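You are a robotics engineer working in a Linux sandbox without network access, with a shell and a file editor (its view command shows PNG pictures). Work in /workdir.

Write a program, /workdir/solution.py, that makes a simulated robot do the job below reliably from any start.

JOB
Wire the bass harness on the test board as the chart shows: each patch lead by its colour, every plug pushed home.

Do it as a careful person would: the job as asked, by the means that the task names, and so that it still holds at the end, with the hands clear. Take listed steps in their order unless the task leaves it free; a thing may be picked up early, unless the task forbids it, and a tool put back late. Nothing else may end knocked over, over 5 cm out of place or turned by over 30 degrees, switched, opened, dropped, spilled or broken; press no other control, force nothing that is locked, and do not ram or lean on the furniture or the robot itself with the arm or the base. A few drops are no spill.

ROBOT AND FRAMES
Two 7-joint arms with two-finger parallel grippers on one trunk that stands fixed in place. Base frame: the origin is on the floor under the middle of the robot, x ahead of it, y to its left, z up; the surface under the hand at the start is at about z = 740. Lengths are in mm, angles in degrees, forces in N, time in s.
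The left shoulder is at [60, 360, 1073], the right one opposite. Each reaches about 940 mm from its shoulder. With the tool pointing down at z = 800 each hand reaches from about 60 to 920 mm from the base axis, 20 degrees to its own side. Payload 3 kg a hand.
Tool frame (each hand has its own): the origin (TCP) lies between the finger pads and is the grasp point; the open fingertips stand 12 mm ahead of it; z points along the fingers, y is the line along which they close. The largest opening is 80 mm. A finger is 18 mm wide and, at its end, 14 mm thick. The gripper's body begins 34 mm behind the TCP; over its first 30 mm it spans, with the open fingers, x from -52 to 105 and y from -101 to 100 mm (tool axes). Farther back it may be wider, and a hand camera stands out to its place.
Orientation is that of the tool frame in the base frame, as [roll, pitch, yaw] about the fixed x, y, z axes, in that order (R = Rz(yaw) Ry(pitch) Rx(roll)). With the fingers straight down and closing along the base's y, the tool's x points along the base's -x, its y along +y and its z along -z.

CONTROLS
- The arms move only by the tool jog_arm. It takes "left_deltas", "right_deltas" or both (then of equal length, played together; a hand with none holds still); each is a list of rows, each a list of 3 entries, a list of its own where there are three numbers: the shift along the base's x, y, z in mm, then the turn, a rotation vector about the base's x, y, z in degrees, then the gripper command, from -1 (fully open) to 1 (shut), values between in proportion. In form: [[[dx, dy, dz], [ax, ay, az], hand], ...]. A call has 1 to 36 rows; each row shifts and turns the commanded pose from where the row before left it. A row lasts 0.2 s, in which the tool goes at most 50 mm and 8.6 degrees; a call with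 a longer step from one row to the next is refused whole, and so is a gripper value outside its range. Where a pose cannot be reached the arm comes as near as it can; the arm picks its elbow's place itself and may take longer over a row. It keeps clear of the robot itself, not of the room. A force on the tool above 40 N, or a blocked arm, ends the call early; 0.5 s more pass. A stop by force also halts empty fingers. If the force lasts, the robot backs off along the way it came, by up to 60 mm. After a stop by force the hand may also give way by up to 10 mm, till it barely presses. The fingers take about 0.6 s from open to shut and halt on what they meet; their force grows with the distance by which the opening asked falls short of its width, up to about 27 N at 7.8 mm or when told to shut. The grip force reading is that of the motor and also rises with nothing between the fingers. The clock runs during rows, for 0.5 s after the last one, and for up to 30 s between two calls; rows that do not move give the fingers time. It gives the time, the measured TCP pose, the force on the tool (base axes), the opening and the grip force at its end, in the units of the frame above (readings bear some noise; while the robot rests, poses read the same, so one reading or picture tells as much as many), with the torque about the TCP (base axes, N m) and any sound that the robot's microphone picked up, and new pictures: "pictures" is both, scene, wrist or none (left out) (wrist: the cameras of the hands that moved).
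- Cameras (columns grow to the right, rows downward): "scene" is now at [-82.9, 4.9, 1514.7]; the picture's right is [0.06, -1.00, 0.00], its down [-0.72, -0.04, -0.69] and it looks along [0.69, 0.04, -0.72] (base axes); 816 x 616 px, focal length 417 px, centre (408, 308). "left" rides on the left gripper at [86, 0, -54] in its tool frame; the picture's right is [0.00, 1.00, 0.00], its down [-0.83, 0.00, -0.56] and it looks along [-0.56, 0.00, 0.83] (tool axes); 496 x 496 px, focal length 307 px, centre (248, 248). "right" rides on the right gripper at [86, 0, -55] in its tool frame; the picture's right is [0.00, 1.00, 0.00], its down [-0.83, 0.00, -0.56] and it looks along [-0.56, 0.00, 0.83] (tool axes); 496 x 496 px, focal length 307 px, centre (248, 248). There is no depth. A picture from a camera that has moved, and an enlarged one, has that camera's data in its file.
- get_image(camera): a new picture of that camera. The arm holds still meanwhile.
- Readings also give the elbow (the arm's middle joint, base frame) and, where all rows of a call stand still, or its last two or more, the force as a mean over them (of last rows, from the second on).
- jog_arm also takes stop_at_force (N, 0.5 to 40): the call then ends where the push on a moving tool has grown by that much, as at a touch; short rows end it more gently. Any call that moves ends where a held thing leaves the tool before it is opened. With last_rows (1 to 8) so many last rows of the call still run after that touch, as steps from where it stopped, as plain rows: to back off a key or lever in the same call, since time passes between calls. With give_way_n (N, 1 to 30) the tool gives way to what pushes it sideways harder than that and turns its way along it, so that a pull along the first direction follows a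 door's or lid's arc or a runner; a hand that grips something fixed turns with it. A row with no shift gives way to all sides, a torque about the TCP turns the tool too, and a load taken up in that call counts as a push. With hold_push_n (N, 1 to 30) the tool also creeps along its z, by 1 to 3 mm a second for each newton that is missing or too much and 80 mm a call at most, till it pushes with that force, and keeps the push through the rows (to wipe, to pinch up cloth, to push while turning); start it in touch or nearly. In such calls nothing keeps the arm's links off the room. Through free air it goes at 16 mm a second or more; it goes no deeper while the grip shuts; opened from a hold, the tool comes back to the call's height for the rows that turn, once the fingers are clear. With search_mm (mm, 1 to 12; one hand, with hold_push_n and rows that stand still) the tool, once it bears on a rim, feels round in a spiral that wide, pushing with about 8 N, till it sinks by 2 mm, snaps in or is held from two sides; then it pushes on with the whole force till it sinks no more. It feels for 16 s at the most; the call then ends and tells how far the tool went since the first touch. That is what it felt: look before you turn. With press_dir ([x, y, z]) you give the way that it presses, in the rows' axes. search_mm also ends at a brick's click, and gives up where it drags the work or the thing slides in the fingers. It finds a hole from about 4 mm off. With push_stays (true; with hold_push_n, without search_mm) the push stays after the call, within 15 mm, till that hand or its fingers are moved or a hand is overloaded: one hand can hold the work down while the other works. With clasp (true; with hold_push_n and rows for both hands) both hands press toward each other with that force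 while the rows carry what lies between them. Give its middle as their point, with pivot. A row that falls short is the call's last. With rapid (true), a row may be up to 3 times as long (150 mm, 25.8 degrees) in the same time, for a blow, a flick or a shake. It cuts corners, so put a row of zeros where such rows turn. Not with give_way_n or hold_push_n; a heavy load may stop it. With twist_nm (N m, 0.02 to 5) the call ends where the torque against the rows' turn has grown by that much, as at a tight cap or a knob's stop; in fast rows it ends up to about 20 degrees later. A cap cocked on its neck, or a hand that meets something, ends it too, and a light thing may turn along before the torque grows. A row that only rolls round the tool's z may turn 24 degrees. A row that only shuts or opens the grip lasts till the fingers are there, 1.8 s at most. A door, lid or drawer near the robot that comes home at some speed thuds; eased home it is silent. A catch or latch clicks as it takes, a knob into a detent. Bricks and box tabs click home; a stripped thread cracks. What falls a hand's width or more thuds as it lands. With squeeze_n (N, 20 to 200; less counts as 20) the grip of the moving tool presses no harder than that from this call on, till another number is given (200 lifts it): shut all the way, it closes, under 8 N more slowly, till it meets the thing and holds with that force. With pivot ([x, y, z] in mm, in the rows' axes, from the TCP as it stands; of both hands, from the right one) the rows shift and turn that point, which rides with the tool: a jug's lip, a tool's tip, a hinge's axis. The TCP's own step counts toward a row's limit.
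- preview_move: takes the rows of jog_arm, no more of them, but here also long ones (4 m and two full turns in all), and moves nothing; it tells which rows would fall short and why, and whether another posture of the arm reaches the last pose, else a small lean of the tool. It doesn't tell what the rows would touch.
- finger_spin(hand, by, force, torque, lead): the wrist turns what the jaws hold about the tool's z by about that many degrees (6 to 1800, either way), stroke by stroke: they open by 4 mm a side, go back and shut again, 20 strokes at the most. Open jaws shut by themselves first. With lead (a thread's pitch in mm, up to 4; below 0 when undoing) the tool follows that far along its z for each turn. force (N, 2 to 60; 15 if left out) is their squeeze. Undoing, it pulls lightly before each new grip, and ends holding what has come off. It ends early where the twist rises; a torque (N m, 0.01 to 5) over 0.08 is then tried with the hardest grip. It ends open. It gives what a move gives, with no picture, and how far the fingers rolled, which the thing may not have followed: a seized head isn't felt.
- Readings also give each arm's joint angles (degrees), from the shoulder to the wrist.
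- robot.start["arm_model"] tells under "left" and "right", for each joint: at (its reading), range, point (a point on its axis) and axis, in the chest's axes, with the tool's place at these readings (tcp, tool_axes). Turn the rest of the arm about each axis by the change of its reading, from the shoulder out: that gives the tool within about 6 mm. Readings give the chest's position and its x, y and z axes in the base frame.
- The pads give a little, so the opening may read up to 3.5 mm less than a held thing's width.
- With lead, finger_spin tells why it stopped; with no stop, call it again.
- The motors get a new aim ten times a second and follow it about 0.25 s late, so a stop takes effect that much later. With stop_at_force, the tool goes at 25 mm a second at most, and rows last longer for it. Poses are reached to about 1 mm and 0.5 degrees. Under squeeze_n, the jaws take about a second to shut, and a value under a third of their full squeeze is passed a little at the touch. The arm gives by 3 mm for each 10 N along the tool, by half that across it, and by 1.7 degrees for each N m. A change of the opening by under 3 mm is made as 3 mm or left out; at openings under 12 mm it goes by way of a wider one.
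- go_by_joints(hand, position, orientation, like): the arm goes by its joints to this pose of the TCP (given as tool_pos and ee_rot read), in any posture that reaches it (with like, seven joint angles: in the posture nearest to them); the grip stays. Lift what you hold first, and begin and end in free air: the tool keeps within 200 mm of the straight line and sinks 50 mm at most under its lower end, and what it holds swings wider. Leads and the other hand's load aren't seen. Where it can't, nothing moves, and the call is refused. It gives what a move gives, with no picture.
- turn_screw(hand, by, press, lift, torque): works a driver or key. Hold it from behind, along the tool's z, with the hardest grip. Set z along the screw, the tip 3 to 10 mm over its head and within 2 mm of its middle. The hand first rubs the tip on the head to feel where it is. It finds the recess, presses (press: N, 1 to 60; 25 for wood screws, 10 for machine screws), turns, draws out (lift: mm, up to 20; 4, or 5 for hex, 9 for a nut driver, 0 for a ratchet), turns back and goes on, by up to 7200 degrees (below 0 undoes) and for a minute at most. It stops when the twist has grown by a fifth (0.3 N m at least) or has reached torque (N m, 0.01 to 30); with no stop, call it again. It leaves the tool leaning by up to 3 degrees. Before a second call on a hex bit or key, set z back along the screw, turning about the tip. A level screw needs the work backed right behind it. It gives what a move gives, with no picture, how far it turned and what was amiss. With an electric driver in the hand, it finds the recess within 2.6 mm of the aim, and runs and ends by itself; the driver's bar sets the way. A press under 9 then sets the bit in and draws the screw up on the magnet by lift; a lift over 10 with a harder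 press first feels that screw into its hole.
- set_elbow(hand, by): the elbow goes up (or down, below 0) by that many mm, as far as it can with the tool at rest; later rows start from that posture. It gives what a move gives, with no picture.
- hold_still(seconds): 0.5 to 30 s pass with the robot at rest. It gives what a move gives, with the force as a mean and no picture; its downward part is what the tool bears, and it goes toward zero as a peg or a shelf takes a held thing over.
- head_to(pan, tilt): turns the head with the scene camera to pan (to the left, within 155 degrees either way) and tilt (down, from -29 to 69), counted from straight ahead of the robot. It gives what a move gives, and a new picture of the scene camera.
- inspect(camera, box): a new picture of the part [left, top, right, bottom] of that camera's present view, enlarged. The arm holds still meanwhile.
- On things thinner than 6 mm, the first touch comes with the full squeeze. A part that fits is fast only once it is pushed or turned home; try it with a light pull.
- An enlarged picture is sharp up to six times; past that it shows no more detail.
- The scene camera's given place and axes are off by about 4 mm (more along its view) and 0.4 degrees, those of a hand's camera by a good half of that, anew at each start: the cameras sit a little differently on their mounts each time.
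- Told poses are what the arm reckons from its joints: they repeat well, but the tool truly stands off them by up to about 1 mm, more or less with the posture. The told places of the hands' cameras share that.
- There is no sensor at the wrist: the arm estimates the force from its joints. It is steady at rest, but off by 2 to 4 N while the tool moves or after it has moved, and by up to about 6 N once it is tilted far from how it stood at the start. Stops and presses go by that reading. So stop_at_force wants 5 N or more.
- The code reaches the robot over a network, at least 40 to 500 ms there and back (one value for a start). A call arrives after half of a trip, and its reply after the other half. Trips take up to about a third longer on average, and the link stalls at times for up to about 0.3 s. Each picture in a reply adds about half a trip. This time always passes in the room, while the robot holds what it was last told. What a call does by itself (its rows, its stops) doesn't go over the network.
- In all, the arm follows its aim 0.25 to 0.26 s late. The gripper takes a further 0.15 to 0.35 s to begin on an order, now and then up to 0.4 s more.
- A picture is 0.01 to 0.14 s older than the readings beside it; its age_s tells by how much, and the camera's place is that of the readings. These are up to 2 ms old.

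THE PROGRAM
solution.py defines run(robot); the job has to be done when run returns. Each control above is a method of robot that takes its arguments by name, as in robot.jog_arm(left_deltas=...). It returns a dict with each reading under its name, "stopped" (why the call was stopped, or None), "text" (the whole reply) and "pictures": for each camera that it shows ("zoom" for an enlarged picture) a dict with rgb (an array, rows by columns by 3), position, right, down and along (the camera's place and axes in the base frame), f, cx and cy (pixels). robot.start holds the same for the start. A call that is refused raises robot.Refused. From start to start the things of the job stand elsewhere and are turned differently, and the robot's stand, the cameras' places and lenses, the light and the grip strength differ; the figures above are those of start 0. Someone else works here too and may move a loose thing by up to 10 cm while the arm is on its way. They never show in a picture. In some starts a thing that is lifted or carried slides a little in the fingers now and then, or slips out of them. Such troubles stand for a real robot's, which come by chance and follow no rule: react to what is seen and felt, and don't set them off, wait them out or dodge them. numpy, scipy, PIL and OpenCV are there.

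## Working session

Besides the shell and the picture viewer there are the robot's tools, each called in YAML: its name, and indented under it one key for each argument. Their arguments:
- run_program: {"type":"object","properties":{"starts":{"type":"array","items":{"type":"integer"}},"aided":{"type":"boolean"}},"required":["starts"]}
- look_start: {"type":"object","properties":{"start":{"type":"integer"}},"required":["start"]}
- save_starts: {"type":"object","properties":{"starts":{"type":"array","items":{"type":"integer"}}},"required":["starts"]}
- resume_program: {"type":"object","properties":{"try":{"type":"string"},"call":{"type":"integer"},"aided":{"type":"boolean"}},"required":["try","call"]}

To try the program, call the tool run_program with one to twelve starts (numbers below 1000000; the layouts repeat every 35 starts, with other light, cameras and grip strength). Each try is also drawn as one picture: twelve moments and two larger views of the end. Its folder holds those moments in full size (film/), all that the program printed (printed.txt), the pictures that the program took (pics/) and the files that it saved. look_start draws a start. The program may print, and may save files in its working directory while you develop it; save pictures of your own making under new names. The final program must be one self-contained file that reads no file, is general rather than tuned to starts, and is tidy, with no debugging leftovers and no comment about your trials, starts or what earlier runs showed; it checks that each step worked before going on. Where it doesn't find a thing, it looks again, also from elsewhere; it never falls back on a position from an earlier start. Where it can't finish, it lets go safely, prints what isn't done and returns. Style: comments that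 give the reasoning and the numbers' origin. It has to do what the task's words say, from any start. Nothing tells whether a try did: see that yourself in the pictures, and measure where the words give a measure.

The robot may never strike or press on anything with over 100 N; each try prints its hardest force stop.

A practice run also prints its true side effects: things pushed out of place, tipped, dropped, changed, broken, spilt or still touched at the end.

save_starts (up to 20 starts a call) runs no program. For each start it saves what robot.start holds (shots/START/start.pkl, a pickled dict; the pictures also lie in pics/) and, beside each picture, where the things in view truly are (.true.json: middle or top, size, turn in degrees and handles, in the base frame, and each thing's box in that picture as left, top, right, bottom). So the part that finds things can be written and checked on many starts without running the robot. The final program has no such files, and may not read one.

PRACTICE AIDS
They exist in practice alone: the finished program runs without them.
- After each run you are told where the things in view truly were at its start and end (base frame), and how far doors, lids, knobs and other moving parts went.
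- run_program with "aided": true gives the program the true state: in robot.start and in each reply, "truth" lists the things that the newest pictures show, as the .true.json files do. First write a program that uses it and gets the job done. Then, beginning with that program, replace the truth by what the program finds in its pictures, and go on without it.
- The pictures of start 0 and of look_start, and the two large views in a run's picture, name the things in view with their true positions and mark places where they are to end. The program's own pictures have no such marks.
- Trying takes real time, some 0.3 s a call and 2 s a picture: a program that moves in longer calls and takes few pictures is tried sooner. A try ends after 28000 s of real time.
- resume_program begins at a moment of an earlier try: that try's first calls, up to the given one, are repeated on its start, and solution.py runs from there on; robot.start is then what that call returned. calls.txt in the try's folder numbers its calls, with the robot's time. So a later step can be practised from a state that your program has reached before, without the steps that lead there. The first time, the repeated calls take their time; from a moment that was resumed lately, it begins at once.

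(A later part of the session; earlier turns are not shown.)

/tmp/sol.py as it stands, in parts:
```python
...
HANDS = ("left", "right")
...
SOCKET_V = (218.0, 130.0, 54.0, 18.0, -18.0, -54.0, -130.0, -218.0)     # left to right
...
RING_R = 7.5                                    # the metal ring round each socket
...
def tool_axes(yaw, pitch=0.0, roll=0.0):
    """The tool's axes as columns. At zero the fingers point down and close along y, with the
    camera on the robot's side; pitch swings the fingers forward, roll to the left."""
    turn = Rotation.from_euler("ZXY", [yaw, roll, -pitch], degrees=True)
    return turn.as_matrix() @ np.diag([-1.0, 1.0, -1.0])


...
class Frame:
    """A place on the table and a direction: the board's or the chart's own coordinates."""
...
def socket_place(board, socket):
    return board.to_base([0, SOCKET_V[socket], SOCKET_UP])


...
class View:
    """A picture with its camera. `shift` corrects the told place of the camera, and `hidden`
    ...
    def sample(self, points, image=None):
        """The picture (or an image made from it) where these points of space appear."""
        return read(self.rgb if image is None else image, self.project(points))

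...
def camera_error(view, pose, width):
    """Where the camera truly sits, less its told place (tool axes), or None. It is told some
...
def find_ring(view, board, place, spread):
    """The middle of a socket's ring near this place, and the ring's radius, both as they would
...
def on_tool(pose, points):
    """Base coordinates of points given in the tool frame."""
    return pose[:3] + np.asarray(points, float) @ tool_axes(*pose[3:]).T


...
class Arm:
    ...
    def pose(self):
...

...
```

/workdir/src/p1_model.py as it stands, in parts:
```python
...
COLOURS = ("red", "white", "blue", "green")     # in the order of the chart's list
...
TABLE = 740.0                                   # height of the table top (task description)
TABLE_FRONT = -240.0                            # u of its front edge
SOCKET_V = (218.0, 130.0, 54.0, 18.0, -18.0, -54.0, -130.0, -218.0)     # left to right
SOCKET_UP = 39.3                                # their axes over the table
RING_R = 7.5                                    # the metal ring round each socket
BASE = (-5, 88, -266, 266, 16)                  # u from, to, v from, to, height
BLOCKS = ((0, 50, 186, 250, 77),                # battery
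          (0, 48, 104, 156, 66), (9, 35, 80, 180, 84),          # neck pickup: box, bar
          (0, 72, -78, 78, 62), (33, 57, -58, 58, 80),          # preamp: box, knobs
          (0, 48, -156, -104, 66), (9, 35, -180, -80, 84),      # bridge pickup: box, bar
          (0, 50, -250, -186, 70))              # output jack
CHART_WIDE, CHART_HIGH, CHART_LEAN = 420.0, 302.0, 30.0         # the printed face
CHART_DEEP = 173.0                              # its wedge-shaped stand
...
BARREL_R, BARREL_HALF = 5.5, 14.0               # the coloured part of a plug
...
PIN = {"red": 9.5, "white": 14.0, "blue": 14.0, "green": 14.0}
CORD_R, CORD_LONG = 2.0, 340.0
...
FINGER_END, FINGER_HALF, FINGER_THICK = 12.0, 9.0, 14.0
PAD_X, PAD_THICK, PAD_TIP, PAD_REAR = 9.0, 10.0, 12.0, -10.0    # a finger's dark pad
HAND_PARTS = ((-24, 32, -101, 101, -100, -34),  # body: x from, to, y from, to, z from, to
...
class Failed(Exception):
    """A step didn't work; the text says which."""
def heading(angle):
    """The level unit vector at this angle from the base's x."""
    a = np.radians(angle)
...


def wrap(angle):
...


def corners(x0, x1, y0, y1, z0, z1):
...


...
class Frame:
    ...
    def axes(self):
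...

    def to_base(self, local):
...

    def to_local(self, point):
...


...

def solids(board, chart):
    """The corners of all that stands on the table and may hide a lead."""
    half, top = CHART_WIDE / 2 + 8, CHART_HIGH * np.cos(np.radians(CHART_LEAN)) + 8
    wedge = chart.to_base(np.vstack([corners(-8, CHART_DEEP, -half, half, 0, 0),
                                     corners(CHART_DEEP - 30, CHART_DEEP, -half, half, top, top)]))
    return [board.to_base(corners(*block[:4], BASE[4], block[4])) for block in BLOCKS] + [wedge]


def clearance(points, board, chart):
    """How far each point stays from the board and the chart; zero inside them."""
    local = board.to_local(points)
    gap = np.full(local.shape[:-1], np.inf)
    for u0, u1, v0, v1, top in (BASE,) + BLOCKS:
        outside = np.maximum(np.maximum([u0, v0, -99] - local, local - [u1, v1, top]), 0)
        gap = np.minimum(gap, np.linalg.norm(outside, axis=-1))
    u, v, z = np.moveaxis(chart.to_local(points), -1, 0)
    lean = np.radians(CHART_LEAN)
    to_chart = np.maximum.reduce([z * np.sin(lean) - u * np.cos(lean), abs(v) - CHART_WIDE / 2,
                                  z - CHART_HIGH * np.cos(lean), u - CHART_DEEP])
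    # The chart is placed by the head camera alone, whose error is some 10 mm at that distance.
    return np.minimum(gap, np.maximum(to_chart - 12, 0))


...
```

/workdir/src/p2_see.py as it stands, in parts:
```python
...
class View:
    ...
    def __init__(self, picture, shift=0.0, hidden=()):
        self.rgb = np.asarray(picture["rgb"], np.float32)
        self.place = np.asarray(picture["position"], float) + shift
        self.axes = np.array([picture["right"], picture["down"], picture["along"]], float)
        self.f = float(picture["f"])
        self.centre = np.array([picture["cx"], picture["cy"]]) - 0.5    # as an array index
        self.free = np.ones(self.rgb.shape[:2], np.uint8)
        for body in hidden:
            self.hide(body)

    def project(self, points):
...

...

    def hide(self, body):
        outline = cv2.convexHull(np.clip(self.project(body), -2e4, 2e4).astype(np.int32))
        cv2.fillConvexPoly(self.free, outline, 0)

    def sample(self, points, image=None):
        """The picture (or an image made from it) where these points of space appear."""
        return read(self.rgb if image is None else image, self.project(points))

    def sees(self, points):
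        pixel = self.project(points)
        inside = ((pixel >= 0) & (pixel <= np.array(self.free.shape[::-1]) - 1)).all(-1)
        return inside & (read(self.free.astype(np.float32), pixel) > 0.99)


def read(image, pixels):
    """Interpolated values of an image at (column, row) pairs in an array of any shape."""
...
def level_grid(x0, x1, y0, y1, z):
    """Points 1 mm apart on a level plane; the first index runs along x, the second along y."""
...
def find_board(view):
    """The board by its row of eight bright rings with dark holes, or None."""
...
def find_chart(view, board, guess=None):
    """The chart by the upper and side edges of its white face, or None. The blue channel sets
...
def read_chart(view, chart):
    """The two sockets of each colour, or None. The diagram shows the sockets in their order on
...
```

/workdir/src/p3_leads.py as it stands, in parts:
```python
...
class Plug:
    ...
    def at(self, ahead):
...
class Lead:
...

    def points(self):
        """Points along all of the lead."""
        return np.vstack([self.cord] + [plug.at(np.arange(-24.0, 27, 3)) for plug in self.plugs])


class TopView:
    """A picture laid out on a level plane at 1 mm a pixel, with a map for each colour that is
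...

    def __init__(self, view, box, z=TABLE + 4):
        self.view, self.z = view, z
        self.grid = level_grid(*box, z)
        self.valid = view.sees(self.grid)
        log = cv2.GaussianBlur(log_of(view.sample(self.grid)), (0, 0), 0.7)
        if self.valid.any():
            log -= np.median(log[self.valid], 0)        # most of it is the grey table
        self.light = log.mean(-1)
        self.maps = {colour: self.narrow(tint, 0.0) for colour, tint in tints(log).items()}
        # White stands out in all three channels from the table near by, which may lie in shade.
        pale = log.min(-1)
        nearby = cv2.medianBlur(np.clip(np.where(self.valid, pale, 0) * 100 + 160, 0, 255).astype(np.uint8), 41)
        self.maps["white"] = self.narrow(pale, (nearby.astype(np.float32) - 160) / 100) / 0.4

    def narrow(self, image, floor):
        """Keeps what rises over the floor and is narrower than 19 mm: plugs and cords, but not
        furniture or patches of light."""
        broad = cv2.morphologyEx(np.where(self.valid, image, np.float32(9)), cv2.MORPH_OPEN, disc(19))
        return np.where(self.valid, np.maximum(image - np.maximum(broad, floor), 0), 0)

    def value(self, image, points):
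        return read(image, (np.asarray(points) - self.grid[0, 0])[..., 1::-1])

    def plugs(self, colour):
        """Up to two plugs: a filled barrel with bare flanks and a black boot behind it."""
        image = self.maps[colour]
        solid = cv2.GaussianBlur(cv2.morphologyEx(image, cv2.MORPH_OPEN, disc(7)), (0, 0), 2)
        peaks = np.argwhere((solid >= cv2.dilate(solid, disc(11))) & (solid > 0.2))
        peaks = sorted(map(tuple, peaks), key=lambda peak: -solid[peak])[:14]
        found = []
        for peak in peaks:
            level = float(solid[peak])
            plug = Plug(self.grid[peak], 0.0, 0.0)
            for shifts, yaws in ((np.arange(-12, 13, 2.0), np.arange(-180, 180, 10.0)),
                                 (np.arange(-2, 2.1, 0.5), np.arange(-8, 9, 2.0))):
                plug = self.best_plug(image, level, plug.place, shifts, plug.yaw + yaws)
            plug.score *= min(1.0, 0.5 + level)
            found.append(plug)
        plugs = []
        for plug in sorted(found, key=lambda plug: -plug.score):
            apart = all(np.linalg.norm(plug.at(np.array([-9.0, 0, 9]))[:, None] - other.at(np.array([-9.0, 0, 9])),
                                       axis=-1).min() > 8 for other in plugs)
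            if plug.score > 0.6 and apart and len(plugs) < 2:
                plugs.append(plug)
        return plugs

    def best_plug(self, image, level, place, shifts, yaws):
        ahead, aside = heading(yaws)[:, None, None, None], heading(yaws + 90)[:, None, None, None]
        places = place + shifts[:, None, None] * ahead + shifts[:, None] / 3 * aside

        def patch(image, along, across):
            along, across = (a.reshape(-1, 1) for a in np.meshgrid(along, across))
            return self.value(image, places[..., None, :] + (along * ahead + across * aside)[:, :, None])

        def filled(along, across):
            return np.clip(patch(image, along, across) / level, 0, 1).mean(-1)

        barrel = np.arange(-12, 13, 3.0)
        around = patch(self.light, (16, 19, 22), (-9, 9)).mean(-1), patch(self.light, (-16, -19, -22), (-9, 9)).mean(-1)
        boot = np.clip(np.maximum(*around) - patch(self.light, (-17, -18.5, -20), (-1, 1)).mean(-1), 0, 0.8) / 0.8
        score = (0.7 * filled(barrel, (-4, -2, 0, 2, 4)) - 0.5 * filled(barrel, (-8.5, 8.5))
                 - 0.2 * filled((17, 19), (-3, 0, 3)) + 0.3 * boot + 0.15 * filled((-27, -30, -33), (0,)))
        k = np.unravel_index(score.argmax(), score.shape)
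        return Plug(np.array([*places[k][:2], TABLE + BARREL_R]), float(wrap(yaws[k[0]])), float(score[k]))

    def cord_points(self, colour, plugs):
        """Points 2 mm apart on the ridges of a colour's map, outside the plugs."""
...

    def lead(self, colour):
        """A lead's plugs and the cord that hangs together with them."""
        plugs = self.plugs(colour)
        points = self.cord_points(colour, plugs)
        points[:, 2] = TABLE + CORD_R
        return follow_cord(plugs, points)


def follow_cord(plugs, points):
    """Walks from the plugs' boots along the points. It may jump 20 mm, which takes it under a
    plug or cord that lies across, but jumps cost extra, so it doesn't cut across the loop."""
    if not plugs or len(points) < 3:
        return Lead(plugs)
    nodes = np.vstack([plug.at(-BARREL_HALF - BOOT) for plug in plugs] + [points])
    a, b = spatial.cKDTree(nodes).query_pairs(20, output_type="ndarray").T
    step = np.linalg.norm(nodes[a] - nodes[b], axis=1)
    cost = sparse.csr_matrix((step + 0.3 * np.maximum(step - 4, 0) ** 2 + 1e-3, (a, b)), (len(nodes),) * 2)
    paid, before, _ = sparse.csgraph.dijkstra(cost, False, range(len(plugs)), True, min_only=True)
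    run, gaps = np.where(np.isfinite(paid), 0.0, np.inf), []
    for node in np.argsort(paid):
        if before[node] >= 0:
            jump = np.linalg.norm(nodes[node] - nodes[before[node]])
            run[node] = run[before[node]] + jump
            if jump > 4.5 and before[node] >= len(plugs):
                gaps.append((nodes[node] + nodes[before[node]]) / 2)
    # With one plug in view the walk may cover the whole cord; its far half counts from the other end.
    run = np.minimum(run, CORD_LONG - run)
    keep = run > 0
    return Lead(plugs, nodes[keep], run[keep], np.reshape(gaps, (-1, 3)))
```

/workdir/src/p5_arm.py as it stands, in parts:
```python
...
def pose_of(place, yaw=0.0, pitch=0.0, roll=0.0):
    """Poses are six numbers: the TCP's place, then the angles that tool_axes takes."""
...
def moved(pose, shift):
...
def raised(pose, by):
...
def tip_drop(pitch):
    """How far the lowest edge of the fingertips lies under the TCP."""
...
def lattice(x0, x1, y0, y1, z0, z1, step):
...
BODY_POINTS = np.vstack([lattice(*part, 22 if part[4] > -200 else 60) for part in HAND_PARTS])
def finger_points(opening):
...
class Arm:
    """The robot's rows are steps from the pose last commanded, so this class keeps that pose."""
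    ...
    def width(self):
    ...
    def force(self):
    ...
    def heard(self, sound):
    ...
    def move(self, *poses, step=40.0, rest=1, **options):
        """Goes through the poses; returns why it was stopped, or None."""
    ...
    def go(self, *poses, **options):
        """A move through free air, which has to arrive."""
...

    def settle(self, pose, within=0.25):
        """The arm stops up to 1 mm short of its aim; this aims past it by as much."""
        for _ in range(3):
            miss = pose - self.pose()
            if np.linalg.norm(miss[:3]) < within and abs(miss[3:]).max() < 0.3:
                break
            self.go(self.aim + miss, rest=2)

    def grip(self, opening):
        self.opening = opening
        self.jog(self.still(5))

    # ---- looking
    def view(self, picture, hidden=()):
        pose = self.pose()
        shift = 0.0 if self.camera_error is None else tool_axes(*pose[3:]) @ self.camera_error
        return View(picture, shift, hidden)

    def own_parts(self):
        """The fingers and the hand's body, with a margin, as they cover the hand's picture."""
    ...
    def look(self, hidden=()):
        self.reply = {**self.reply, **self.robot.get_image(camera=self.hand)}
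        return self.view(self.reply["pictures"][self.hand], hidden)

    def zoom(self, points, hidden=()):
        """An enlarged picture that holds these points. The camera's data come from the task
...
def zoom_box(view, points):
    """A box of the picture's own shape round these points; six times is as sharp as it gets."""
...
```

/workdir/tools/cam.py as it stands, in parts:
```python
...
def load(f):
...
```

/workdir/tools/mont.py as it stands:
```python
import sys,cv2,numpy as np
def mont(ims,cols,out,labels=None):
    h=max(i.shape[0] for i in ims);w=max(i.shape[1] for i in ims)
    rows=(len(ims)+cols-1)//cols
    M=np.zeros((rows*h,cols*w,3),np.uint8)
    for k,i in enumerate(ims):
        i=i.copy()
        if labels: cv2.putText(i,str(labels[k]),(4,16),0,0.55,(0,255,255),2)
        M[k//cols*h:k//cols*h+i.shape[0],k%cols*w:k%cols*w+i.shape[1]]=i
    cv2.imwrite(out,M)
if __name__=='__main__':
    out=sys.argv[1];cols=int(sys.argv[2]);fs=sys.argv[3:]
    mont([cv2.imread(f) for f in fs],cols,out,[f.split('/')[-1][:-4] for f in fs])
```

```bash
cd /workdir && cat > /tmp/a.py <<'E'
import sys,pickle,cv2,glob,time;sys.path[:0]=['tools','/tmp']
import sol
from sol import *
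from mont import mont
np.set_printoptions(precision=2,suppress=True,linewidth=150)
D=[pickle.load(open(f,'rb')) for f in sorted(glob.glob('runs/016*/cal.pkl'))]
def edge(v,pose,a,b,out):
    grey=cv2.GaussianBlur(v.rgb.mean(-1),(0,0),1);t=np.arange(-2,2,.02);al=np.linspace(.35,.65,5)[:,None]
    P=(np.array(a)+al*np.subtract(b,a))[None]+t[:,None,None]*np.array(out)
    g=np.log(v.sample(on_tool(pose,P),grey).mean(1)+12);d=g[20:]-g[:-20];return t[10+d.argmax()]
sol.PAD_TIP,sol.PAD_REAR,sol.PAD_THICK=9.3,-5.6,9.1
for it in range(3):
  M=[];E=[];T,R,K=sol.PAD_TIP,sol.PAD_REAR,sol.PAD_THICK
  for d in D:
    for h in HANDS:
      p=d[h,'tips'];v=View(p);w=p['width'];pose=p['pose'];row=[]
      e=camera_error(v,pose,w);d[h,'e']=e;E.append(e);v=View(p,tool_axes(*pose[3:])@e)
      for s in (-1,1):
        row+=[edge(v,pose,[9,s*(w/2+1),T],[9,s*(w/2+K),T],[0,0,1]),edge(v,pose,[9,s*(w/2+K),T],[9,s*(w/2+K),R],[0,s,0]),edge(v,pose,[-9,s*(w/2+1),R],[-9,s*(w/2+K),R],[0,0,-1])]
      M.append(row)
  E=np.array(E);M=np.array(M);print(T,R,K,E.mean(0),E.std(0),M.mean(0),M.std(0))
  m=E.mean(0);los=np.array([-77,0,55.]);dist=np.linalg.norm(los);los/=dist
  sol.PAD_THICK=K+(m@los)/dist*34*-1
  dz=m[2]+m[0]*64/77
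  sol.PAD_TIP=T-dz+M[:,[0,3]].mean();sol.PAD_REAR=R-(m[2]+m[0]*49/95)-M[:,[2,5]].mean()
print(E.T)
for d in D:
  b=Frame(*d['board']);s=''
  for h in HANDS:
    def V(k): p=d[h,k];return View(p,tool_axes(*p['pose'][3:])@d[h,'e'])
    for k in ((0,2) if h=='left' else (4,7)):
        v=V(('sock',k));r=find_ring(v,b,socket_place(b,k),12)
        if r is None: s+=' None';continue
        P=v.place+(r[0]-v.place)*RING_R/r[1];s+=' %s'%(P-[b.x,b.y+SOCKET_V[k],740])
  print(s)
E
python3 /tmp/a.py
```

```text
9.3 -5.6 9.1 [ 0.22 -0.43 -0.21] [1.95 1.55 2.59] [-0.26  0.07 -0.15 -0.12  0.07 -0.15] [0.1  0.05 0.09 0.12 0.04 0.07]
9.137780519480522 -5.345121929824563 9.209769041769041 [ 0.12 -0.42 -0.08] [1.97 1.54 2.58] [-0.03 -0.1   0.01  0.1  -0.07  0.01] [0.09 0.04 0.1  0.12 0.05 0.08]
9.140416450216454 -5.345336140350881 9.261846683046683 [ 0.25 -0.42 -0.16] [1.95 1.54 2.58] [-0.02 -0.09  0.03  0.12 -0.08  0.03] [0.1  0.05 0.09 0.13 0.04 0.07]
[[-0.93 -0.45  1.45  0.08  0.38 -1.38 -0.88  0.19  4.96  0.08  0.12 -0.62  0.12 -0.72 -2.51 -1.49 -3.04  1.39  3.72 -1.63 -1.24  2.69  2.48  3.13]
 [-4.51  2.52  1.49 -1.68 -2.11  0.91  0.    1.08  0.   -0.36 -1.01  1.68 -1.49  0.19  0.   -2.32 -1.84  0.56  0.56 -0.91 -0.64 -1.8  -1.47  1.01]
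 [-3.68  4.32  3.72  3.04 -0.19  2.85 -1.44 -0.72 -4.56  3.24  1.08 -1.97  1.28 -0.29  2.19  0.    0.12 -4.08 -3.24  0.43 -1.24 -0.29 -4.68  0.36]]
 [-5.7   2.01 39.61] [-5.63  2.14 39.8 ] [-6.63  3.09 40.11] [-6.41  3.05 39.86]
 [ 3.24  3.49 39.75] [ 3.28  3.74 40.14] [ 4.1   3.   40.73] [ 3.99  3.07 40.38]
 [ 7.27 -1.61 40.76] [ 7.17 -1.31 40.78] [ 6.87 -0.04 39.53] [ 7.45 -0.07 39.53]
 [-7.83  4.43 41.09] [-7.92  4.36 41.07] [-7.91  4.73 39.93] [-7.62  4.82 40.14]
 [-8.51 -3.86 39.8 ] [-7.98 -3.93 39.65] [-7.69 -4.61 40.46] [-7.63 -4.63 40.72]
 [ 6.97 -4.88 41.37] [ 7.31 -5.19 41.22] [ 7.08 -5.69 40.65] [ 7.18 -5.91 40.35]
 [ 6.7   6.88 40.72] [ 6.98  6.41 40.52] [ 6.25  5.14 39.54] [ 6.2   5.53 39.68]
 [ 8.86  3.92 40.44] [ 8.91  3.88 40.25] [ 8.03  3.91 40.71] [ 8.37  3.87 40.68]
 [-4.58 -4.88 41.51] [-4.66 -5.07 41.44] [-5.24 -5.06 39.87] [-5.2  -4.94 39.69]
 [ 0.8   0.5  40.75] [ 0.85  0.26 40.77] [ 2.08  0.87 40.6 ] [ 2.4   0.81 40.71]
 [-0.78 -7.1  40.47] [-0.17 -7.03 40.39] [-0.29 -6.23 40.63] [-0.05 -6.5  40.36]
 [-5.75  9.74 40.01] [-5.73  9.56 39.99] [-6.02  9.33 38.7 ] [-6.34  9.51 39.22]
```

```bash
cd /workdir && python3 - <<'E'
p='src/p1_model.py';s=open(p).read()
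s=s.replace("9.0, 10.0, 12.0, -10.0    # a finger's dark pad","9.0, 9.15, 9.15, -5.35    # a finger's dark pad, as drawn")
s=s.replace("SOCKET_UP = 39.3 ","SOCKET_UP = 40.0 ").replace("TABLE_FRONT = -240.0","TABLE_FRONT = -245.0")
a=s.index('def solids');b=s.index('def clearance')
s=s[:a]+'''def block_corners(board):
    return [board.to_base(corners(*block[:4], BASE[4], block[4])) for block in BLOCKS]


def chart_corners(chart):
    """The chart's stand, with 8 mm to spare."""
    half, top = CHART_WIDE / 2 + 8, CHART_HIGH * np.cos(np.radians(CHART_LEAN)) + 8
    return chart.to_base(np.vstack([corners(-8, CHART_DEEP, -half, half, 0, 0),
                                    corners(CHART_DEEP - 30, CHART_DEEP, -half, half, top, top)]))


'''+s[b:]
open(p,'w').write(s)

p='src/p2_see.py';s=open(p).read()
s=s.replace('''        self.free = np.ones(self.rgb.shape[:2], np.uint8)
        for body in hidden:
            self.hide(body)
''','''        self.free = self.uncovered(hidden)
''')
a=s.index('    def hide(self');b=s.index('    def sample(self')
s=s[:a]+'''    def uncovered(self, bodies):
        mask = np.ones(self.rgb.shape[:2], np.float32)
        for body in bodies:
            outline = cv2.convexHull(np.clip(self.project(body), -2e4, 2e4).astype(np.int32))
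            cv2.fillConvexPoly(mask, outline, 0)
        return mask

'''+s[b:]
s=s.replace("(read(self.free.astype(np.float32), pixel) > 0.99)","(read(self.free, pixel) > 0.99)")
open(p,'w').write(s)

p='src/p3_leads.py';s=open(p).read()
s=s.replace('''    def __init__(self, view, box, z=TABLE + 4):
        self.view, self.z = view, z
        self.grid = level_grid(*box, z)
''','''    def __init__(self, view, box, z=TABLE + 4, blocks=()):
        self.view = view
        self.grid = level_grid(*box, z)
''')
s=s.replace(''' / 100) / 0.4

''',''' / 100) / 0.4
        # The blocks on the board have white print and a green battery.
        beside = view.sample(self.grid, view.uncovered(blocks)) > 0.99
        for colour in ("white", "green"):
            self.maps[colour] *= beside

''')
s=s.replace('''        return read(image, (np.asarray(points) - self.grid[0, 0])[..., 1::-1])
''','''        """A map's value where these points of space appear in it."""
        camera, sight = self.view.place, np.asarray(points, float) - self.view.place
        on_plane = camera + sight * (self.grid[0, 0, 2] - camera[2]) / np.minimum(sight[..., 2:], -1e-3)
        return read(image, (on_plane - self.grid[0, 0])[..., 1::-1])

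    def others(self, colour):
        return np.maximum.reduce([self.maps[other] for other in COLOURS if other != colour])
''')
s=s.replace('''            if plug.score > 0.6 and apart and len(plugs) < 2:
''','''            if plug.score > 0.8 and apart and len(plugs) < 2:
''')
s=s.replace("        ahead, aside = heading(yaws)[:, None, None, None], heading(yaws + 90)[:, None, None, None]\n","        ahead, aside = heading(yaws)[:, None, None, None], heading(yaws + 90)[:, None, None, None]\n        place = np.array([*place[:2], self.grid[0, 0, 2]])\n")
s=s.replace("return Plug(np.array([*places[k][:2], TABLE + BARREL_R]), float","return Plug(places[k], float")
a=s.index('    def lead(self');b=s.index('def follow_cord')
s=s[:a]+'''    def lead(self, colour, more=()):
        """A lead's plugs and the cord that hangs together with them. With `more` top views from
        other places, the cord's height is measured; without, it is taken to lie on the table."""
        plugs = self.plugs(colour)
        points = self.cord_points(colour, plugs)
        if more and len(points):
            points = self.raise_cord(colour, points, more)
        return follow_cord(plugs, points)

    def raise_cord(self, colour, points, more):
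        """Slides each point along its line of sight to where the other views show the cord too."""
        heights = TABLE + CORD_R + np.arange(0.0, 112, 2)
        sight = points - self.view.place
        tries = self.view.place + sight[:, None] * ((heights - self.view.place[2]) / sight[:, 2:])[..., None]
        own = np.maximum(self.value(self.maps[colour], points), 0.2)[:, None]
        match = np.mean([np.where(top.view.sees(tries), np.minimum(top.value(top.maps[colour], tries) / own, 1.2), 0.4)
                         for top in more], 0)
        match = np.array([match[near].mean(0) for near in spatial.cKDTree(points).query_ball_point(points, 6)])
        best = (match - 0.002 * (heights - TABLE)).argmax(1)    # in doubt, the lower
        return tries[np.arange(len(points)), best]

    def lying_on(self, colour, lead, other, other_lead):
        """At how many places the other lead interrupts this one."""
        if len(lead.gaps) == 0 or len(other_lead.points()) == 0:
            return 0
        near = spatial.cKDTree(other_lead.points()[:, :2]).query(lead.gaps[:, :2])[0] < 7
        shown = self.value(self.maps[other], lead.gaps) > self.value(self.maps[colour], lead.gaps)
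        return int((near & shown).sum())


'''+s[b:]
s=s.replace('''    def points(self):''','''    def course(self, k):
        """The cord's direction at its point k, toward the nearer plug."""
        near = np.linalg.norm(self.cord - self.cord[k], axis=1) < 10
        offsets = self.cord[near] - self.cord[near].mean(0)
        line = np.linalg.svd(offsets)[2][0]
        return -line if (offsets @ line) @ self.run[near] > 0 else line

    def points(self):''')
open(p,'w').write(s)

p='src/p5_arm.py';s=open(p).read()
a=s.index('    def settle');b=s.index('    def grip')
s=s[:a]+'''    def settle(self, pose):
        """The joints stick a little, so the arm stops up to 1 mm off its aim. Aiming past the
        pose by most of the miss halves that."""
        for _ in range(3):
            miss = pose - self.pose()
            if abs(miss[1:3]).max() < 0.35 and abs(miss[3:]).max() < 0.6:
                break
            self.go(self.aim + 0.7 * miss, rest=1)

'''+s[b:]
s=s.replace('''    def view(self, picture, hidden=()):
        pose = self.pose()
        shift = 0.0 if self.camera_error is None else tool_axes(*pose[3:]) @ self.camera_error
        return View(picture, shift, hidden)
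''','''    def view(self, picture, hidden=()):
        pose = self.pose()
        shift = 0.0 if self.camera_error is None else tool_axes(*pose[3:]) @ self.camera_error
        return View(picture, shift, [*hidden, *self.own_parts()])
''')
s=s.replace('''        self.reply = {**self.reply, **self.robot.get_image(camera=self.hand)}
        return self.view(self.reply["pictures"][self.hand], hidden)
''','''        return self.view(self.robot.get_image(camera=self.hand)["pictures"][self.hand], hidden)
''')
open(p,'w').write(s)
E
cat > src/p6_job.py <<'E'


# ==== The job ===================================================================================

PITCH = 15.0        # lean of the hand that holds a plug: its body then clears the board's blocks
GRIP_BACK = 3.5     # the fingers stand this far behind the barrel's middle, to keep off the socket
PLUG_OPEN = 23.0    # opening that fits between plugs 36 mm apart
PLUG_U = -96.0      # where plugs are laid out: room for the hand to turn, the loop still on the table


def box_round(points, margin):
    low, high = np.min(points, 0) - margin, np.max(points, 0) + margin
    return low[0], high[0], low[1], high[1]


def footprint(pose, opening, along=FINGER_HALF + 1.5):
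    """Points on the table that the fingers sweep as they shut."""
    across = opening / 2 + FINGER_THICK + 1
    a, b = (x.reshape(-1, 1) for x in np.meshgrid(np.arange(-along, along + 0.1, 1.5), np.arange(-across, across, 1.5)))
    return on_tool(pose, [0, 0, FINGER_END - 3]) + a * heading(pose[3]) + b * heading(pose[3] + 90)


class Job:
    def __init__(self, robot):
        self.robot = robot
        self.arms = [Arm(robot, hand) for hand in HANDS]
        self.board = self.chart = self.wiring = None
        self.scene_error = np.zeros(3)          # of the head camera, from the board seen by both kinds
        self.leads = {}                         # colour: the lead as last seen
        self.laid = set()                       # colours that lie ready before their sockets
        self.seated = set()                     # sockets with their plug home
        self.sockets = {}                       # (hand, socket): its place as that hand measured it

    # ---- getting about ---------------------------------------------------------------------

    def room(self, pose, opening):
        """How far the hand stays from the board and the chart, and its body from the table."""
        body = on_tool(pose, BODY_POINTS)
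        fingers = clearance(on_tool(pose, finger_points(opening)), self.board, self.chart).min()
        return min(fingers + 3, clearance(body, self.board, self.chart).min(), body[:, 2].min() - TABLE - 8)

    def travel(self, arm, pose, **options):
        """Up, over and down, no higher than it takes to clear everything; the other arm is parked."""
        for other in self.arms:
            if other is not arm:
                self.park(other)
        self.fly(arm, pose, **options)

    def fly(self, arm, pose, lowest=TABLE + 85, **options):
        for height in np.arange(lowest, TABLE + 400, 45):
            a, b = (raised(end, max(height - end[2], 0)) for end in (arm.aim, pose))
            if self.chart is None or all(self.room(a + share * (b - a), arm.opening) > 10 for share in np.linspace(0, 1, 14)):
                break
        arm.go(a, b, pose, **options)

    def park(self, arm):
        if abs(arm.aim - arm.home).max() > 3:
            self.fly(arm, arm.home)

    def viewpoint(self, target, height, turn=0.0, arms=None):
        """An arm and a pose from which its camera looks down on the target from this height, as
        steeply as the reach allows, with the target clear of the fingers."""
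        choices = []
        for arm, slant, yaw in itertools.product(arms or self.arms, (5, 15, 25, 35, 45), (0, -30, 30, -60, 60)):
            pose = pose_of([0, 0, 0], turn + yaw, slant - 26)
            camera = [*target[:2], TABLE + height] - height * np.tan(np.radians(slant)) * heading(pose[3])
            pose[:3] = camera - on_tool(pose, [86, 0, -54])
            slack = arm.slack(pose)
            if slack > 35 and self.room(pose, 80) > 45:
                choices.append((slant + abs(yaw) / 4 - slack / 60, len(choices), arm, pose))
        if not choices:
            raise Failed("no hand can look there")
        return min(choices)[2:]

    def covers(self):
        """What hides the table from a camera, or would be taken for a loose plug."""
        return [chart_corners(self.chart)] + [
            self.board.to_base(corners(-39, 0, SOCKET_V[k] - 8, SOCKET_V[k] + 8, SOCKET_UP - 7, SOCKET_UP + 7))
            for k in self.seated]

    def top_view(self, view, box, z=TABLE + 4):
        return TopView(view, box, z, block_corners(self.board))

    # ---- first look ------------------------------------------------------------------------

    def scene(self, points=None, hidden=()):
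        """The head camera's picture, or an enlarged part of it that holds these points."""
        if points is None:
            self.whole = View(self.robot.get_image(camera="scene")["pictures"]["scene"], self.scene_error)
            return self.whole
        picture = self.robot.inspect(camera="scene", box=zoom_box(self.whole, points))["pictures"]["zoom"]
        return View(picture, self.scene_error, hidden)

    def prepare(self):
        for arm in self.arms:
            self.park(arm)
        for pan, tilt in ((None, None), (0, 44), (-12, 40), (12, 48)):
            if pan is not None:
                self.robot.head_to(pan=pan, tilt=tilt)
            self.scene()
            self.board = find_board(self.scene(corners(520, 820, -440, 380, TABLE, TABLE + 80)))
            chart = self.board and find_chart(self.whole, self.board)
            if chart:
                view = self.scene(chart_corners(chart))
                self.chart = find_chart(view, self.board, chart) or chart
                self.wiring = read_chart(view, self.chart)
            if self.wiring:
                break
        else:
            raise Failed("the board or its chart can't be made out")
        seen = self.board
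        for arm in self.arms:
            self.calibrate(arm)
        # The hands measure the board's two ends; that also tells how far the head camera errs.
        left, right = self.measure_socket(self.arms[0], 0, 18), self.measure_socket(self.arms[1], 7, 18)
        row, middle = left - right, (left + right) / 2
        self.board = Frame(middle[0], middle[1], np.degrees(np.arctan2(-row[0], row[1])))
        self.scene_error = self.board.to_base([0, 0, 0]) - seen.to_base([0, 0, 0])

    def calibrate(self, arm):
        """Looks at the fingertips against the bare table."""
        arm.opening = 50.0
        for v in (70, -20, 150):
            self.travel(arm, pose_of(self.board.to_base([-190, arm.side * v, 85]), 0, -15), rest=2)
            view = arm.zoom(on_tool(arm.pose(), corners(-9, 9, -42, 42, -10, 14)))
            arm.camera_error = camera_error(view, arm.pose(), arm.width())
            if arm.camera_error is not None:
                if arm.side > 0:
                    self.measure_socket(arm, 0, 18)
                return
        raise Failed(f"the {arm.hand} hand's camera doesn't show its fingertips")

    def measure_socket(self, arm, socket, spread=6.0):
        """A socket's place as seen from nearly the pose in which this hand will push the plug
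        in, so that the arm's own errors drop out. The ring's size gives its distance."""
        for back, up in ((55, 14), (80, 35)):
            if (arm.hand, socket) not in self.sockets:
                guess = socket_place(self.board, socket)
                arm.opening = 44.0
                self.travel(arm, pose_of(guess - back * heading(self.board.yaw) + [0, 0, up], self.board.yaw, PITCH), rest=2)
                view = arm.zoom(guess + corners(0, 0, -spread - 9, spread + 9, -spread - 9, spread + 9))
                ring = find_ring(view, self.board, guess, spread)
                if ring:
                    self.sockets[arm.hand, socket] = view.place + (ring[0] - view.place) * RING_R / ring[1]
        if (arm.hand, socket) not in self.sockets:
            raise Failed(f"socket {socket + 1} doesn't show")
        return self.sockets[arm.hand, socket]

    def survey(self):
        """Where all leads lie, by the head camera, one half of the table at a time."""
        for arm in self.arms:
            self.park(arm)
        self.chart = find_chart(self.scene(), self.board) or self.chart
        self.leads = {colour: Lead() for colour in COLOURS}
        self.clutter = {colour: np.zeros((0, 3)) for colour in COLOURS}
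        for side in (1, -1):
            area = self.board.to_base(corners(-290, 300, -130 * side, 630 * side, 0, 0))
            top = self.top_view(self.scene(area, self.covers()), box_round(area, 0))
            for colour in COLOURS:
                lead = top.lead(colour)
                self.leads[colour] = max(self.leads[colour], lead, key=lambda l: (len(l.plugs), len(l.cord)))
                self.clutter[colour] = np.vstack([self.clutter[colour], lead.points()])

    def open_sockets(self, colour):
        return [socket for socket in self.wiring[colour] if socket not in self.seated]

    # ---- laying a lead out -----------------------------------------------------------------

    def examine(self, colour, attempt):
        """The lead in space, from three pictures taken above it. Where the head camera didn't
        find it, it is sought behind the board, which hides that part of the table."""
        lead = self.leads[colour]
        if lead.plugs:
            # Part of the cord may be hidden; it then most likely runs on behind the plugs.
            points = np.vstack([lead.points()] + [plug.at(np.array([-60.0, -130])) for plug in lead.plugs])
            targets = [(points.min(0) + points.max(0)) / 2]
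        else:
            targets = [self.board.to_base([u, v, 0]) for u, v in
                       ((70, 230), (70, -230), (70, 0), (-110, 170), (-110, -170), (0, 430), (0, -430))]
        for target in targets:
            try:
                arm, pose = self.viewpoint(target, 330, (0, 1, -1)[attempt % 3] * -50 * np.sign(target[1]))
            except Failed:
                continue
            arm.opening = 80.0
            self.travel(arm, pose, rest=2)
            box = box_round([target], 230)
            top = self.top_view(arm.look(self.covers()), box)
            if top.plugs(colour):
                more = []
                for shift in ((-30, 50), (-30, -50)):
                    arm.go(moved(pose, shift[0] * heading(pose[3]) + shift[1] * heading(pose[3] + 90)), rest=2)
                    more.append(self.top_view(arm.look(self.covers()), box))
                self.leads[colour] = top.lead(colour, more)
                return top
        raise Failed(f"the {colour} lead is nowhere to be seen")

    def lead_on_top(self, colour, top):
        """Another loose lead that lies across this one and would be dragged along, or None."""
        lead = top.lead(colour)
        for other in COLOURS:
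            if other != colour and len(self.open_sockets(other)) == 2:
                other_lead = top.lead(other)
                if top.lying_on(colour, lead, other, other_lead) > top.lying_on(other, other_lead, colour, lead):
                    return other
        return None

    def plan_pinch(self, colour, top, ideal):
        """The best way to pinch the cord about `ideal` mm from a plug: with the fingers across
        it, only this cord between them, and the hand clear of the board and the chart."""
        lead, others, choices = self.leads[colour], top.others(colour), []
        own = lead.points()
        for k in np.flatnonzero(lead.run > 25)[::2]:
            point, course = lead.cord[k], lead.course(k)
            along = np.degrees(np.arctan2(course[1], course[0]))
            for askew, pitch, opening in itertools.product((0, -22, 22), (0, -18, 18, -32, 32), (22.0, 13.0)):
                cost = (abs(lead.run[k] - ideal) + abs(askew) / 2 + abs(pitch) / 2 + (22 - opening)
                        + 60 * course[2] ** 2)
                choices += [(cost, k, wrap(along + askew + flip), pitch, opening, flip) for flip in (0, 180)]
        best = (np.inf, None)
        for cost, k, yaw, pitch, opening, flip in sorted(choices):
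            if cost >= best[0]:
                break
            # The fingertips go 6 mm past the cord, or till they touch what it lies on.
            point = lead.cord[k]
            pose = pose_of(point, yaw, pitch)
            pose[:3] -= (FINGER_END - 3) * tool_axes(*pose[3:])[:, 2]
            on_base = clearance(point - [0, 0, 7], self.board, self.chart) < 4
            floor = TABLE + (BASE[4] if on_base and point[2] > TABLE + BASE[4] - 2 else 0)
            pose[2] = max(point[2] - 6, floor) + tip_drop(pitch)
            arm = max(self.arms, key=lambda arm: arm.slack(pose))
            if arm.slack(pose) < 0:
                continue
            spot = footprint(pose, opening)
            cost += 4 * (top.value(others, spot) > 0.45).sum() + abs(wrap(yaw)) / 40
            foreign = own[np.linalg.norm(own - point, axis=1) > 13]
            cost += 40 * (spatial.cKDTree(spot).query(foreign)[0].min() < 2)
            if cost >= best[0]:
                continue
            room = min(self.room(raised(pose, up), opening) for up in (3.5, 30, 60, 100))
            cost += 2 * max(14 - room, 0)
            if room > 6 and cost < best[0]:
                best = (cost, (arm, pose, opening, k, flip))
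        if best[1] is None:
            raise Failed(f"the {colour} lead's cord can't be reached")
        return best[1]

    def pinch(self, colour, arm, pose, opening, k):
        """Takes the cord, after a last look from just above, as it may have been moved."""
        lead = self.leads[colour]
        arm.opening = opening
        self.travel(arm, raised(pose, 32), rest=2)
        piece = lead.cord[np.linalg.norm(lead.cord - lead.cord[k], axis=1) < 9]
        view = arm.look()
        if view.sees(piece).all():
            top = TopView(view, box_round(piece, 50), lead.cord[k, 2])
            shifts = np.arange(-7, 7.1, 0.5)[:, None] * heading(pose[3] + 90)
            found = top.value(top.maps[colour], piece + shifts[:, None]).mean(1)
            found = np.convolve(found, np.ones(5) / 5, "same")
            if found.max() < 0.25:
                raise Failed(f"the {colour} cord isn't where it was")
            pose = moved(pose, shifts[(found - 0.01 * np.linalg.norm(shifts, axis=1)).argmax()])
        self.touch_down(arm, pose)
        arm.grip(0.0)
        # The pads give, so the 4 mm cord reads about 2 mm; empty fingers read 0.
        if not 0.7 < arm.width() < 7:
            raise Failed(f"the fingers missed the {colour} cord")

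    def touch_down(self, arm, pose):
        """Lowers the open fingers to the pose, or to a light touch on what is under them."""
        arm.go(raised(pose, 9), step=14)
        if arm.move(raised(pose, -1.5), step=1.6, stop_at_force=6) and arm.pose()[2] > pose[2] + 3:
            raise Failed("the fingers came down on something")

    def wanted_slot(self, colour):
        """The v at which a lead is best laid out: near its sockets, but beside the loops that
        the leads before it will make, and beside those of them that have yet to be laid out."""
        places, taken = np.arange(-480.0, 481, 5), []
        for each in COLOURS:
            ends = [SOCKET_V[socket] for socket in self.wiring[each]]
            cost = abs(places - np.mean(ends)) + sum(1e3 * (abs(places - v) < half) for v, half in taken)
            if each == colour:
                return places[cost.argmin()]
            taken.append((np.mean(ends), np.ptp(ends) / 2 + 85))
            if self.open_sockets(each):
                taken.append((places[cost.argmin()], 115))

    def plan_laying(self, colour, arm, yaws, leg):
        """The poses that lay a hanging lead down on a free strip of table. The hand sinks and
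        draws back at once, so the plugs tip over with their pins toward the board."""
        open_sockets = self.open_sockets(colour)
        half = 35 if len(open_sockets) == 2 else 0              # hanging plugs are 70 mm apart
        others = self.board.to_local(np.vstack([self.clutter[other] for other in COLOURS if other != colour]))
        for other in COLOURS:
            if other != colour and not self.open_sockets(other):
                ends = [SOCKET_V[socket] for socket in self.wiring[other]]
                others = np.vstack([others, lattice(-170, -40, min(ends), max(ends), 0, 0, 15)])
        others = spatial.cKDTree(np.vstack([others[:, :2], [[1e4, 1e4]]]))
        want = self.wanted_slot(colour)
        if not half:
            want = (want + SOCKET_V[open_sockets[0]]) / 2
            anchor = SOCKET_V[next(socket for socket in self.wiring[colour] if socket in self.seated)]
        high, choices = leg + 40, []
        # Pins touch first, 11 mm ahead of where the barrels will lie. A long leg needs the
        # deeper table beside the board.
        for u, v in itertools.product((PLUG_U, PLUG_U + 25, 0.0, 60.0), np.arange(-480.0, 481, 5)):
            if (u > -50 and abs(v) < BASE[3] + 75) or u - leg < TABLE_FRONT - 35:
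                continue
            if not half and np.hypot(u - leg + 37, v - anchor) > CORD_LONG - leg - 50:
                continue
            strip = lattice(u - min(leg, 120), u + 25, v - half, v + half, 0, 0, 12)[:, :2]
            crowd = max(38 - others.query(strip)[0].min(), 0)
            choices.append((abs(v - want) + abs(u - PLUG_U) + 9 * crowd, u, v))
        for _, u, v in sorted(choices):
            for lean, yaw in itertools.product((0, 15, 30), yaws):
                # A leaning hand reaches farther across; it comes upright as it sinks.
                pitch = lean * (-arm.side * np.sin(np.radians(yaw)) + np.cos(np.radians(yaw)))
                poses = [pose_of(self.board.to_base([u + 11 - back * high, v, max(up * high, 25)]), yaw, pitch * up)
                         for back, up in ((0, 1), (0.12, 0.83), (0.32, 0.64), (0.57, 0.38), (0.86, 0.1))]
                if all(arm.slack(pose) > 0 and self.room(pose, 24) > 10 for pose in poses):
                    return poses
        raise Failed(f"there is no room to lay the {colour} lead down")

    def lay_out(self, colour, attempt, waiting=()):
        """Lifts a lead by its cord and lays it down ready for plugging. If one plug is home
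        already, only the loose end is lifted."""
        self.survey()
        top = self.examine(colour, attempt)
        both = len(self.open_sockets(colour)) == 2
        upper = self.lead_on_top(colour, top) if both else None
        if upper and upper not in waiting and attempt < 4:
            self.lay_out(upper, attempt, (*waiting, colour))
            self.survey()
            top = self.examine(colour, attempt)
        lead = self.leads[colour]
        middle = min(lead.run.max(initial=0), CORD_LONG / 2) if len(lead.plugs) == 2 else CORD_LONG / 2
        arm, pose, opening, k, flip = self.plan_pinch(colour, top, middle if both else 55.0)
        # The loop is laid with its top across the way it is drawn, a loose end along it.
        leg = CORD_LONG - min(lead.run[k], CORD_LONG / 2) if both else lead.run[k]
        yaws = self.board.yaw + (np.array([90, -90]) if both else np.array([flip, flip - 360]))
        path = self.plan_laying(colour, arm, sorted(yaws, key=lambda yaw: abs(yaw - pose[3])), leg)
        DEBUG(self, "pinch", colour, arm.hand, pose, opening, lead.run[k], lead.run.max(), path[0], top=top, lead=lead, k=k)
        self.laid.discard(colour)
        self.pinch(colour, arm, pose, opening, k)

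        # Straight up, so that the plugs clear the board; then before the board, and along it.
        u, v, _ = self.board.to_local(pose[:3])
        near_board = u > -60 and abs(v) < BASE[3] + 70
        up = pose.copy()
        up[2] = path[0][2] + (95 if near_board else 40)
        back = pose_of(self.board.to_base([np.clip(u, -170, -110), v, up[2] - TABLE]), pose[3])
        if not both:
            up[2] = back[2] = path[0][2] + 25
        arm.go(raised(arm.aim, 25), step=10, rest=0)
        arm.go(up, back, raised(path[0], 40 if both else 25), step=28, rest=4)
        if arm.width() < 0.7:
            raise Failed(f"the {colour} lead slipped out of the fingers")
        arm.go(*path, step=18)
        arm.grip(22.0)
        arm.go(raised(arm.aim, 60), step=20, rest=0)
        ahead = path[-1][:3] + leg * heading(self.board.yaw)
        self.leads[colour] = Lead([Plug(ahead, self.board.yaw, 1.0)])
        self.laid.add(colour)

    # ---- plugging in -----------------------------------------------------------------------

    def grip_pose(self, plug):
        return pose_of([*plug.at(-GRIP_BACK)[:2], TABLE + tip_drop(PITCH)], plug.yaw, PITCH)

    def choose_plug(self, colour, socket):
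        """Looks down on the loose plugs and picks one for this socket, with the arm for it;
        None if they don't lie fit to be taken."""
        target = np.mean([plug.place for plug in self.leads[colour].plugs], 0)
        at_socket = pose_of(socket_place(self.board, socket), self.board.yaw, PITCH)
        arms = [max(self.arms, key=lambda arm: min(arm.slack(at_socket), arm.slack(pose_of(target, 0, PITCH)) - 20))]
        for height in (200, 330):
            arm, pose = self.viewpoint(target, height, arms=arms)
            arm.opening = 80.0
            self.travel(arm, pose, rest=2)
            top = self.top_view(arm.look(self.covers()), box_round([target], 0.75 * height), TABLE + BARREL_R)
            plugs = top.plugs(colour)
            if len(plugs) >= len(self.open_sockets(colour)):
                break
        # The left plug goes to the left socket, which comes first, so the cord doesn't cross itself.
        plugs = sorted(plugs, key=lambda plug: -self.board.to_local(plug.place)[1])
        for plug in plugs:
            pose = self.grip_pose(plug)
            arm = max(self.arms, key=lambda arm: min(arm.slack(at_socket), arm.slack(pose)) + 30 * (arm in arms))
            crowd = (top.value(top.others(colour), footprint(pose, PLUG_OPEN, 20)) > 0.55).sum()
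            twin = any(np.linalg.norm(other.at(np.arange(-60.0, 26, 4))[:, None] - footprint(pose, PLUG_OPEN), axis=-1).min() < 5
                       for other in plugs if other is not plug)
            room = min(self.room(raised(pose, up), PLUG_OPEN) for up in (0, 35, 70))
            DEBUG(self, "plug", colour, self.board.to_local(plug.place), plug.yaw, plug.score, crowd, twin, room, arm.slack(pose))
            if room > 6 and arm.slack(pose) > 0 and crowd < 8 and not twin:
                self.leads[colour] = Lead([other for other in plugs if other is not plug] or [plug])
                return arm, plug
        return None

    def take_plug(self, colour, arm, plug):
        """Grips a plug by its barrel, after a last look from just above."""
        pose = self.grip_pose(plug)
        arm.opening = PLUG_OPEN
        self.travel(arm, raised(pose, 42), rest=2)
        top = TopView(arm.look(), box_round([plug.place], 70), TABLE + BARREL_R)
        line = plug.at(np.arange(-10.0, 11, 4))
        shifts = np.arange(-9, 9.1, 0.5)[:, None] * heading(plug.yaw + 90)
        found = np.convolve(top.value(top.maps[colour], line + shifts[:, None]).mean(1), np.ones(15) / 15, "same")
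        DEBUG(self, "hover", found.max(), shifts[found.argmax()], top=top)
        if found.max() < 0.25 or np.linalg.norm(shifts[found.argmax()]) > 4:
            raise Failed(f"the {colour} plug isn't where it was")
        self.touch_down(arm, pose)
        arm.grip(0.0)
        if not 9.0 < arm.width() < 12.0:
            raise Failed(f"the fingers missed the {colour} plug")
        now = arm.pose()
        return np.array([(plug.place - now[:3]) @ heading(now[3]), now[2] - TABLE - BARREL_R, 0.0])

    def plug_in(self, colour, socket):
        choice = self.choose_plug(colour, socket)
        if choice is None:
            self.laid.discard(colour)
            return
        arm, plug = choice
        hole = self.measure_socket(arm, socket)
        held = self.take_plug(colour, arm, plug)
        forward = heading(self.board.yaw)
        DEBUG(self, "held", held, arm.width(), arm=arm, colour=colour, name="table")

        def pose_at(depth):
            return pose_of(hole + (depth - PIN[colour] - BARREL_HALF - held[0]) * forward + [0, 0, held[1]], self.board.yaw, PITCH)

        arm.go(raised(arm.aim, 15), step=8, rest=0)
        front = pose_at(-22)
        arm.go(pose_of([*arm.aim[:2], front[2] + 22], arm.aim[3], PITCH), raised(front, 22), front, pose_at(-6), step=22)
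        arm.settle(pose_at(-6))
        DEBUG(self, "front", arm.pose() - pose_at(-6), arm.width(), arm=arm, colour=colour, name="front")
        aim = arm.aim.copy()
        stop = arm.move(moved(aim, 10 * forward), step=1.2, stop_at_force=6)
        DEBUG(self, "enter", stop, arm.pose() - pose_at(0), arm.force())
        stop = arm.move(moved(aim, (6 + PIN[colour] + 3.5) * forward), step=1.0, stop_at_force=20)
        snap = arm.heard("snap")
        DEBUG(self, "push", stop, snap, arm.pose() - pose_at(PIN[colour]), arm.force(), arm=arm, colour=colour, name="in")
        arm.move(pose_at(PIN[colour]))
        arm.grip(19.0)
        arm.go(moved(arm.aim, [0, 0, 40] - 6 * forward), step=14, rest=0)
        if not snap:
            raise Failed(f"the {colour} plug didn't go home")
        self.seated.add(socket)

    def let_go(self, arm):
        arm.grip(max(arm.opening, 20.0))
        arm.move(raised(arm.aim, 40), step=14)

    def wire(self, colour):
        for attempt in range(7):
            if not self.open_sockets(colour):
                return
            try:
                if colour not in self.laid:
                    self.lay_out(colour, attempt)
                while colour in self.laid and self.open_sockets(colour):
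                    self.plug_in(colour, self.open_sockets(colour)[0])
            except Failed as trouble:
                print(f"Trying again: {trouble}.")
                for arm in self.arms:
                    if abs(arm.aim - arm.home).max() > 3:
                        self.let_go(arm)


def run(robot):
    job = Job(robot)
    job.prepare()
    for colour in COLOURS:
        job.wire(colour)
    for arm in job.arms:
        job.park(arm)
    job.scene()
    print("seated", sorted(job.seated))
E
cat > src/debug.py <<'E'


import pickle as _pk
_N=[0]
def DEBUG(job,*a,**k):
    f=lambda x:(np.round(x,1).tolist() if isinstance(x,(np.ndarray,float,np.floating)) else (x[:60] if isinstance(x,str) else x))
    _N[0]+=1
    with open('log.txt','a') as o: print(_N[0],'t%d'%max(m.reply['t'] for m in job.arms),*[f(x) for x in a],file=o)
    if 'top' in k:
        top=k['top'];im=top.view.sample(top.grid)[...,::-1];im=im*(110/np.median(im[top.valid]));im[~top.valid]*=.4
        im=np.ascontiguousarray(np.clip(im,0,255).astype(np.uint8)[::-1,::-1]);o=top.grid[-1,-1];cam=top.view.place
        def px(p):
            p=cam+(p-cam)*(o[2]-cam[2])/(p[2]-cam[2]);return (int(round(o[1]-p[1])),int(round(o[0]-p[0])))
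        if 'lead' in k:
            L=k['lead']
            for p in L.cord: cv2.circle(im,px(p),0,(255,0,255) if p[2]<TABLE+7 else (0,255,255),-1)
            for g in L.gaps: cv2.circle(im,px(g),5,(0,255,255),1)
            for p in L.plugs: cv2.arrowedLine(im,px(p.at(14.)),px(p.at(44.)),(0,255,255),1,tipLength=.3)
            if 'k' in k:
                for p in footprint(a[3],a[4])[::3]: cv2.circle(im,px(p),0,(0,0,0),-1)
        cv2.imwrite('d%03d_%s.png'%(_N[0],a[0]),im)
    if 'name' in k:
        m=k['arm'];v=m.zoom(on_tool(m.pose(),corners(-22,26,-10,10,-2,14)))
        _pk.dump(dict(rgb=v.rgb.astype(np.uint8),position=v.place,right=v.axes[0],down=v.axes[1],along=v.axes[2],f=v.f,cx=v.centre[0]+.5,cy=v.centre[1]+.5,pose=m.pose(),width=m.width(),colour=k['colour'],args=a),open('h%03d_%s.pkl'%(_N[0],k['name']),'wb'))
E
cat > tools/build.sh <<'E'
#!/bin/bash
# build.sh [out] [final]
cd /workdir
if [ "$2" = final ]; then cat src/p[0-9]*.py | grep -v '^ *DEBUG(' > $1; else cat src/p[0-9]*.py src/debug.py > ${1:-solution.py}; fi
E
tools/build.sh; python3 -c "import solution"
```

```text
(no output)
```

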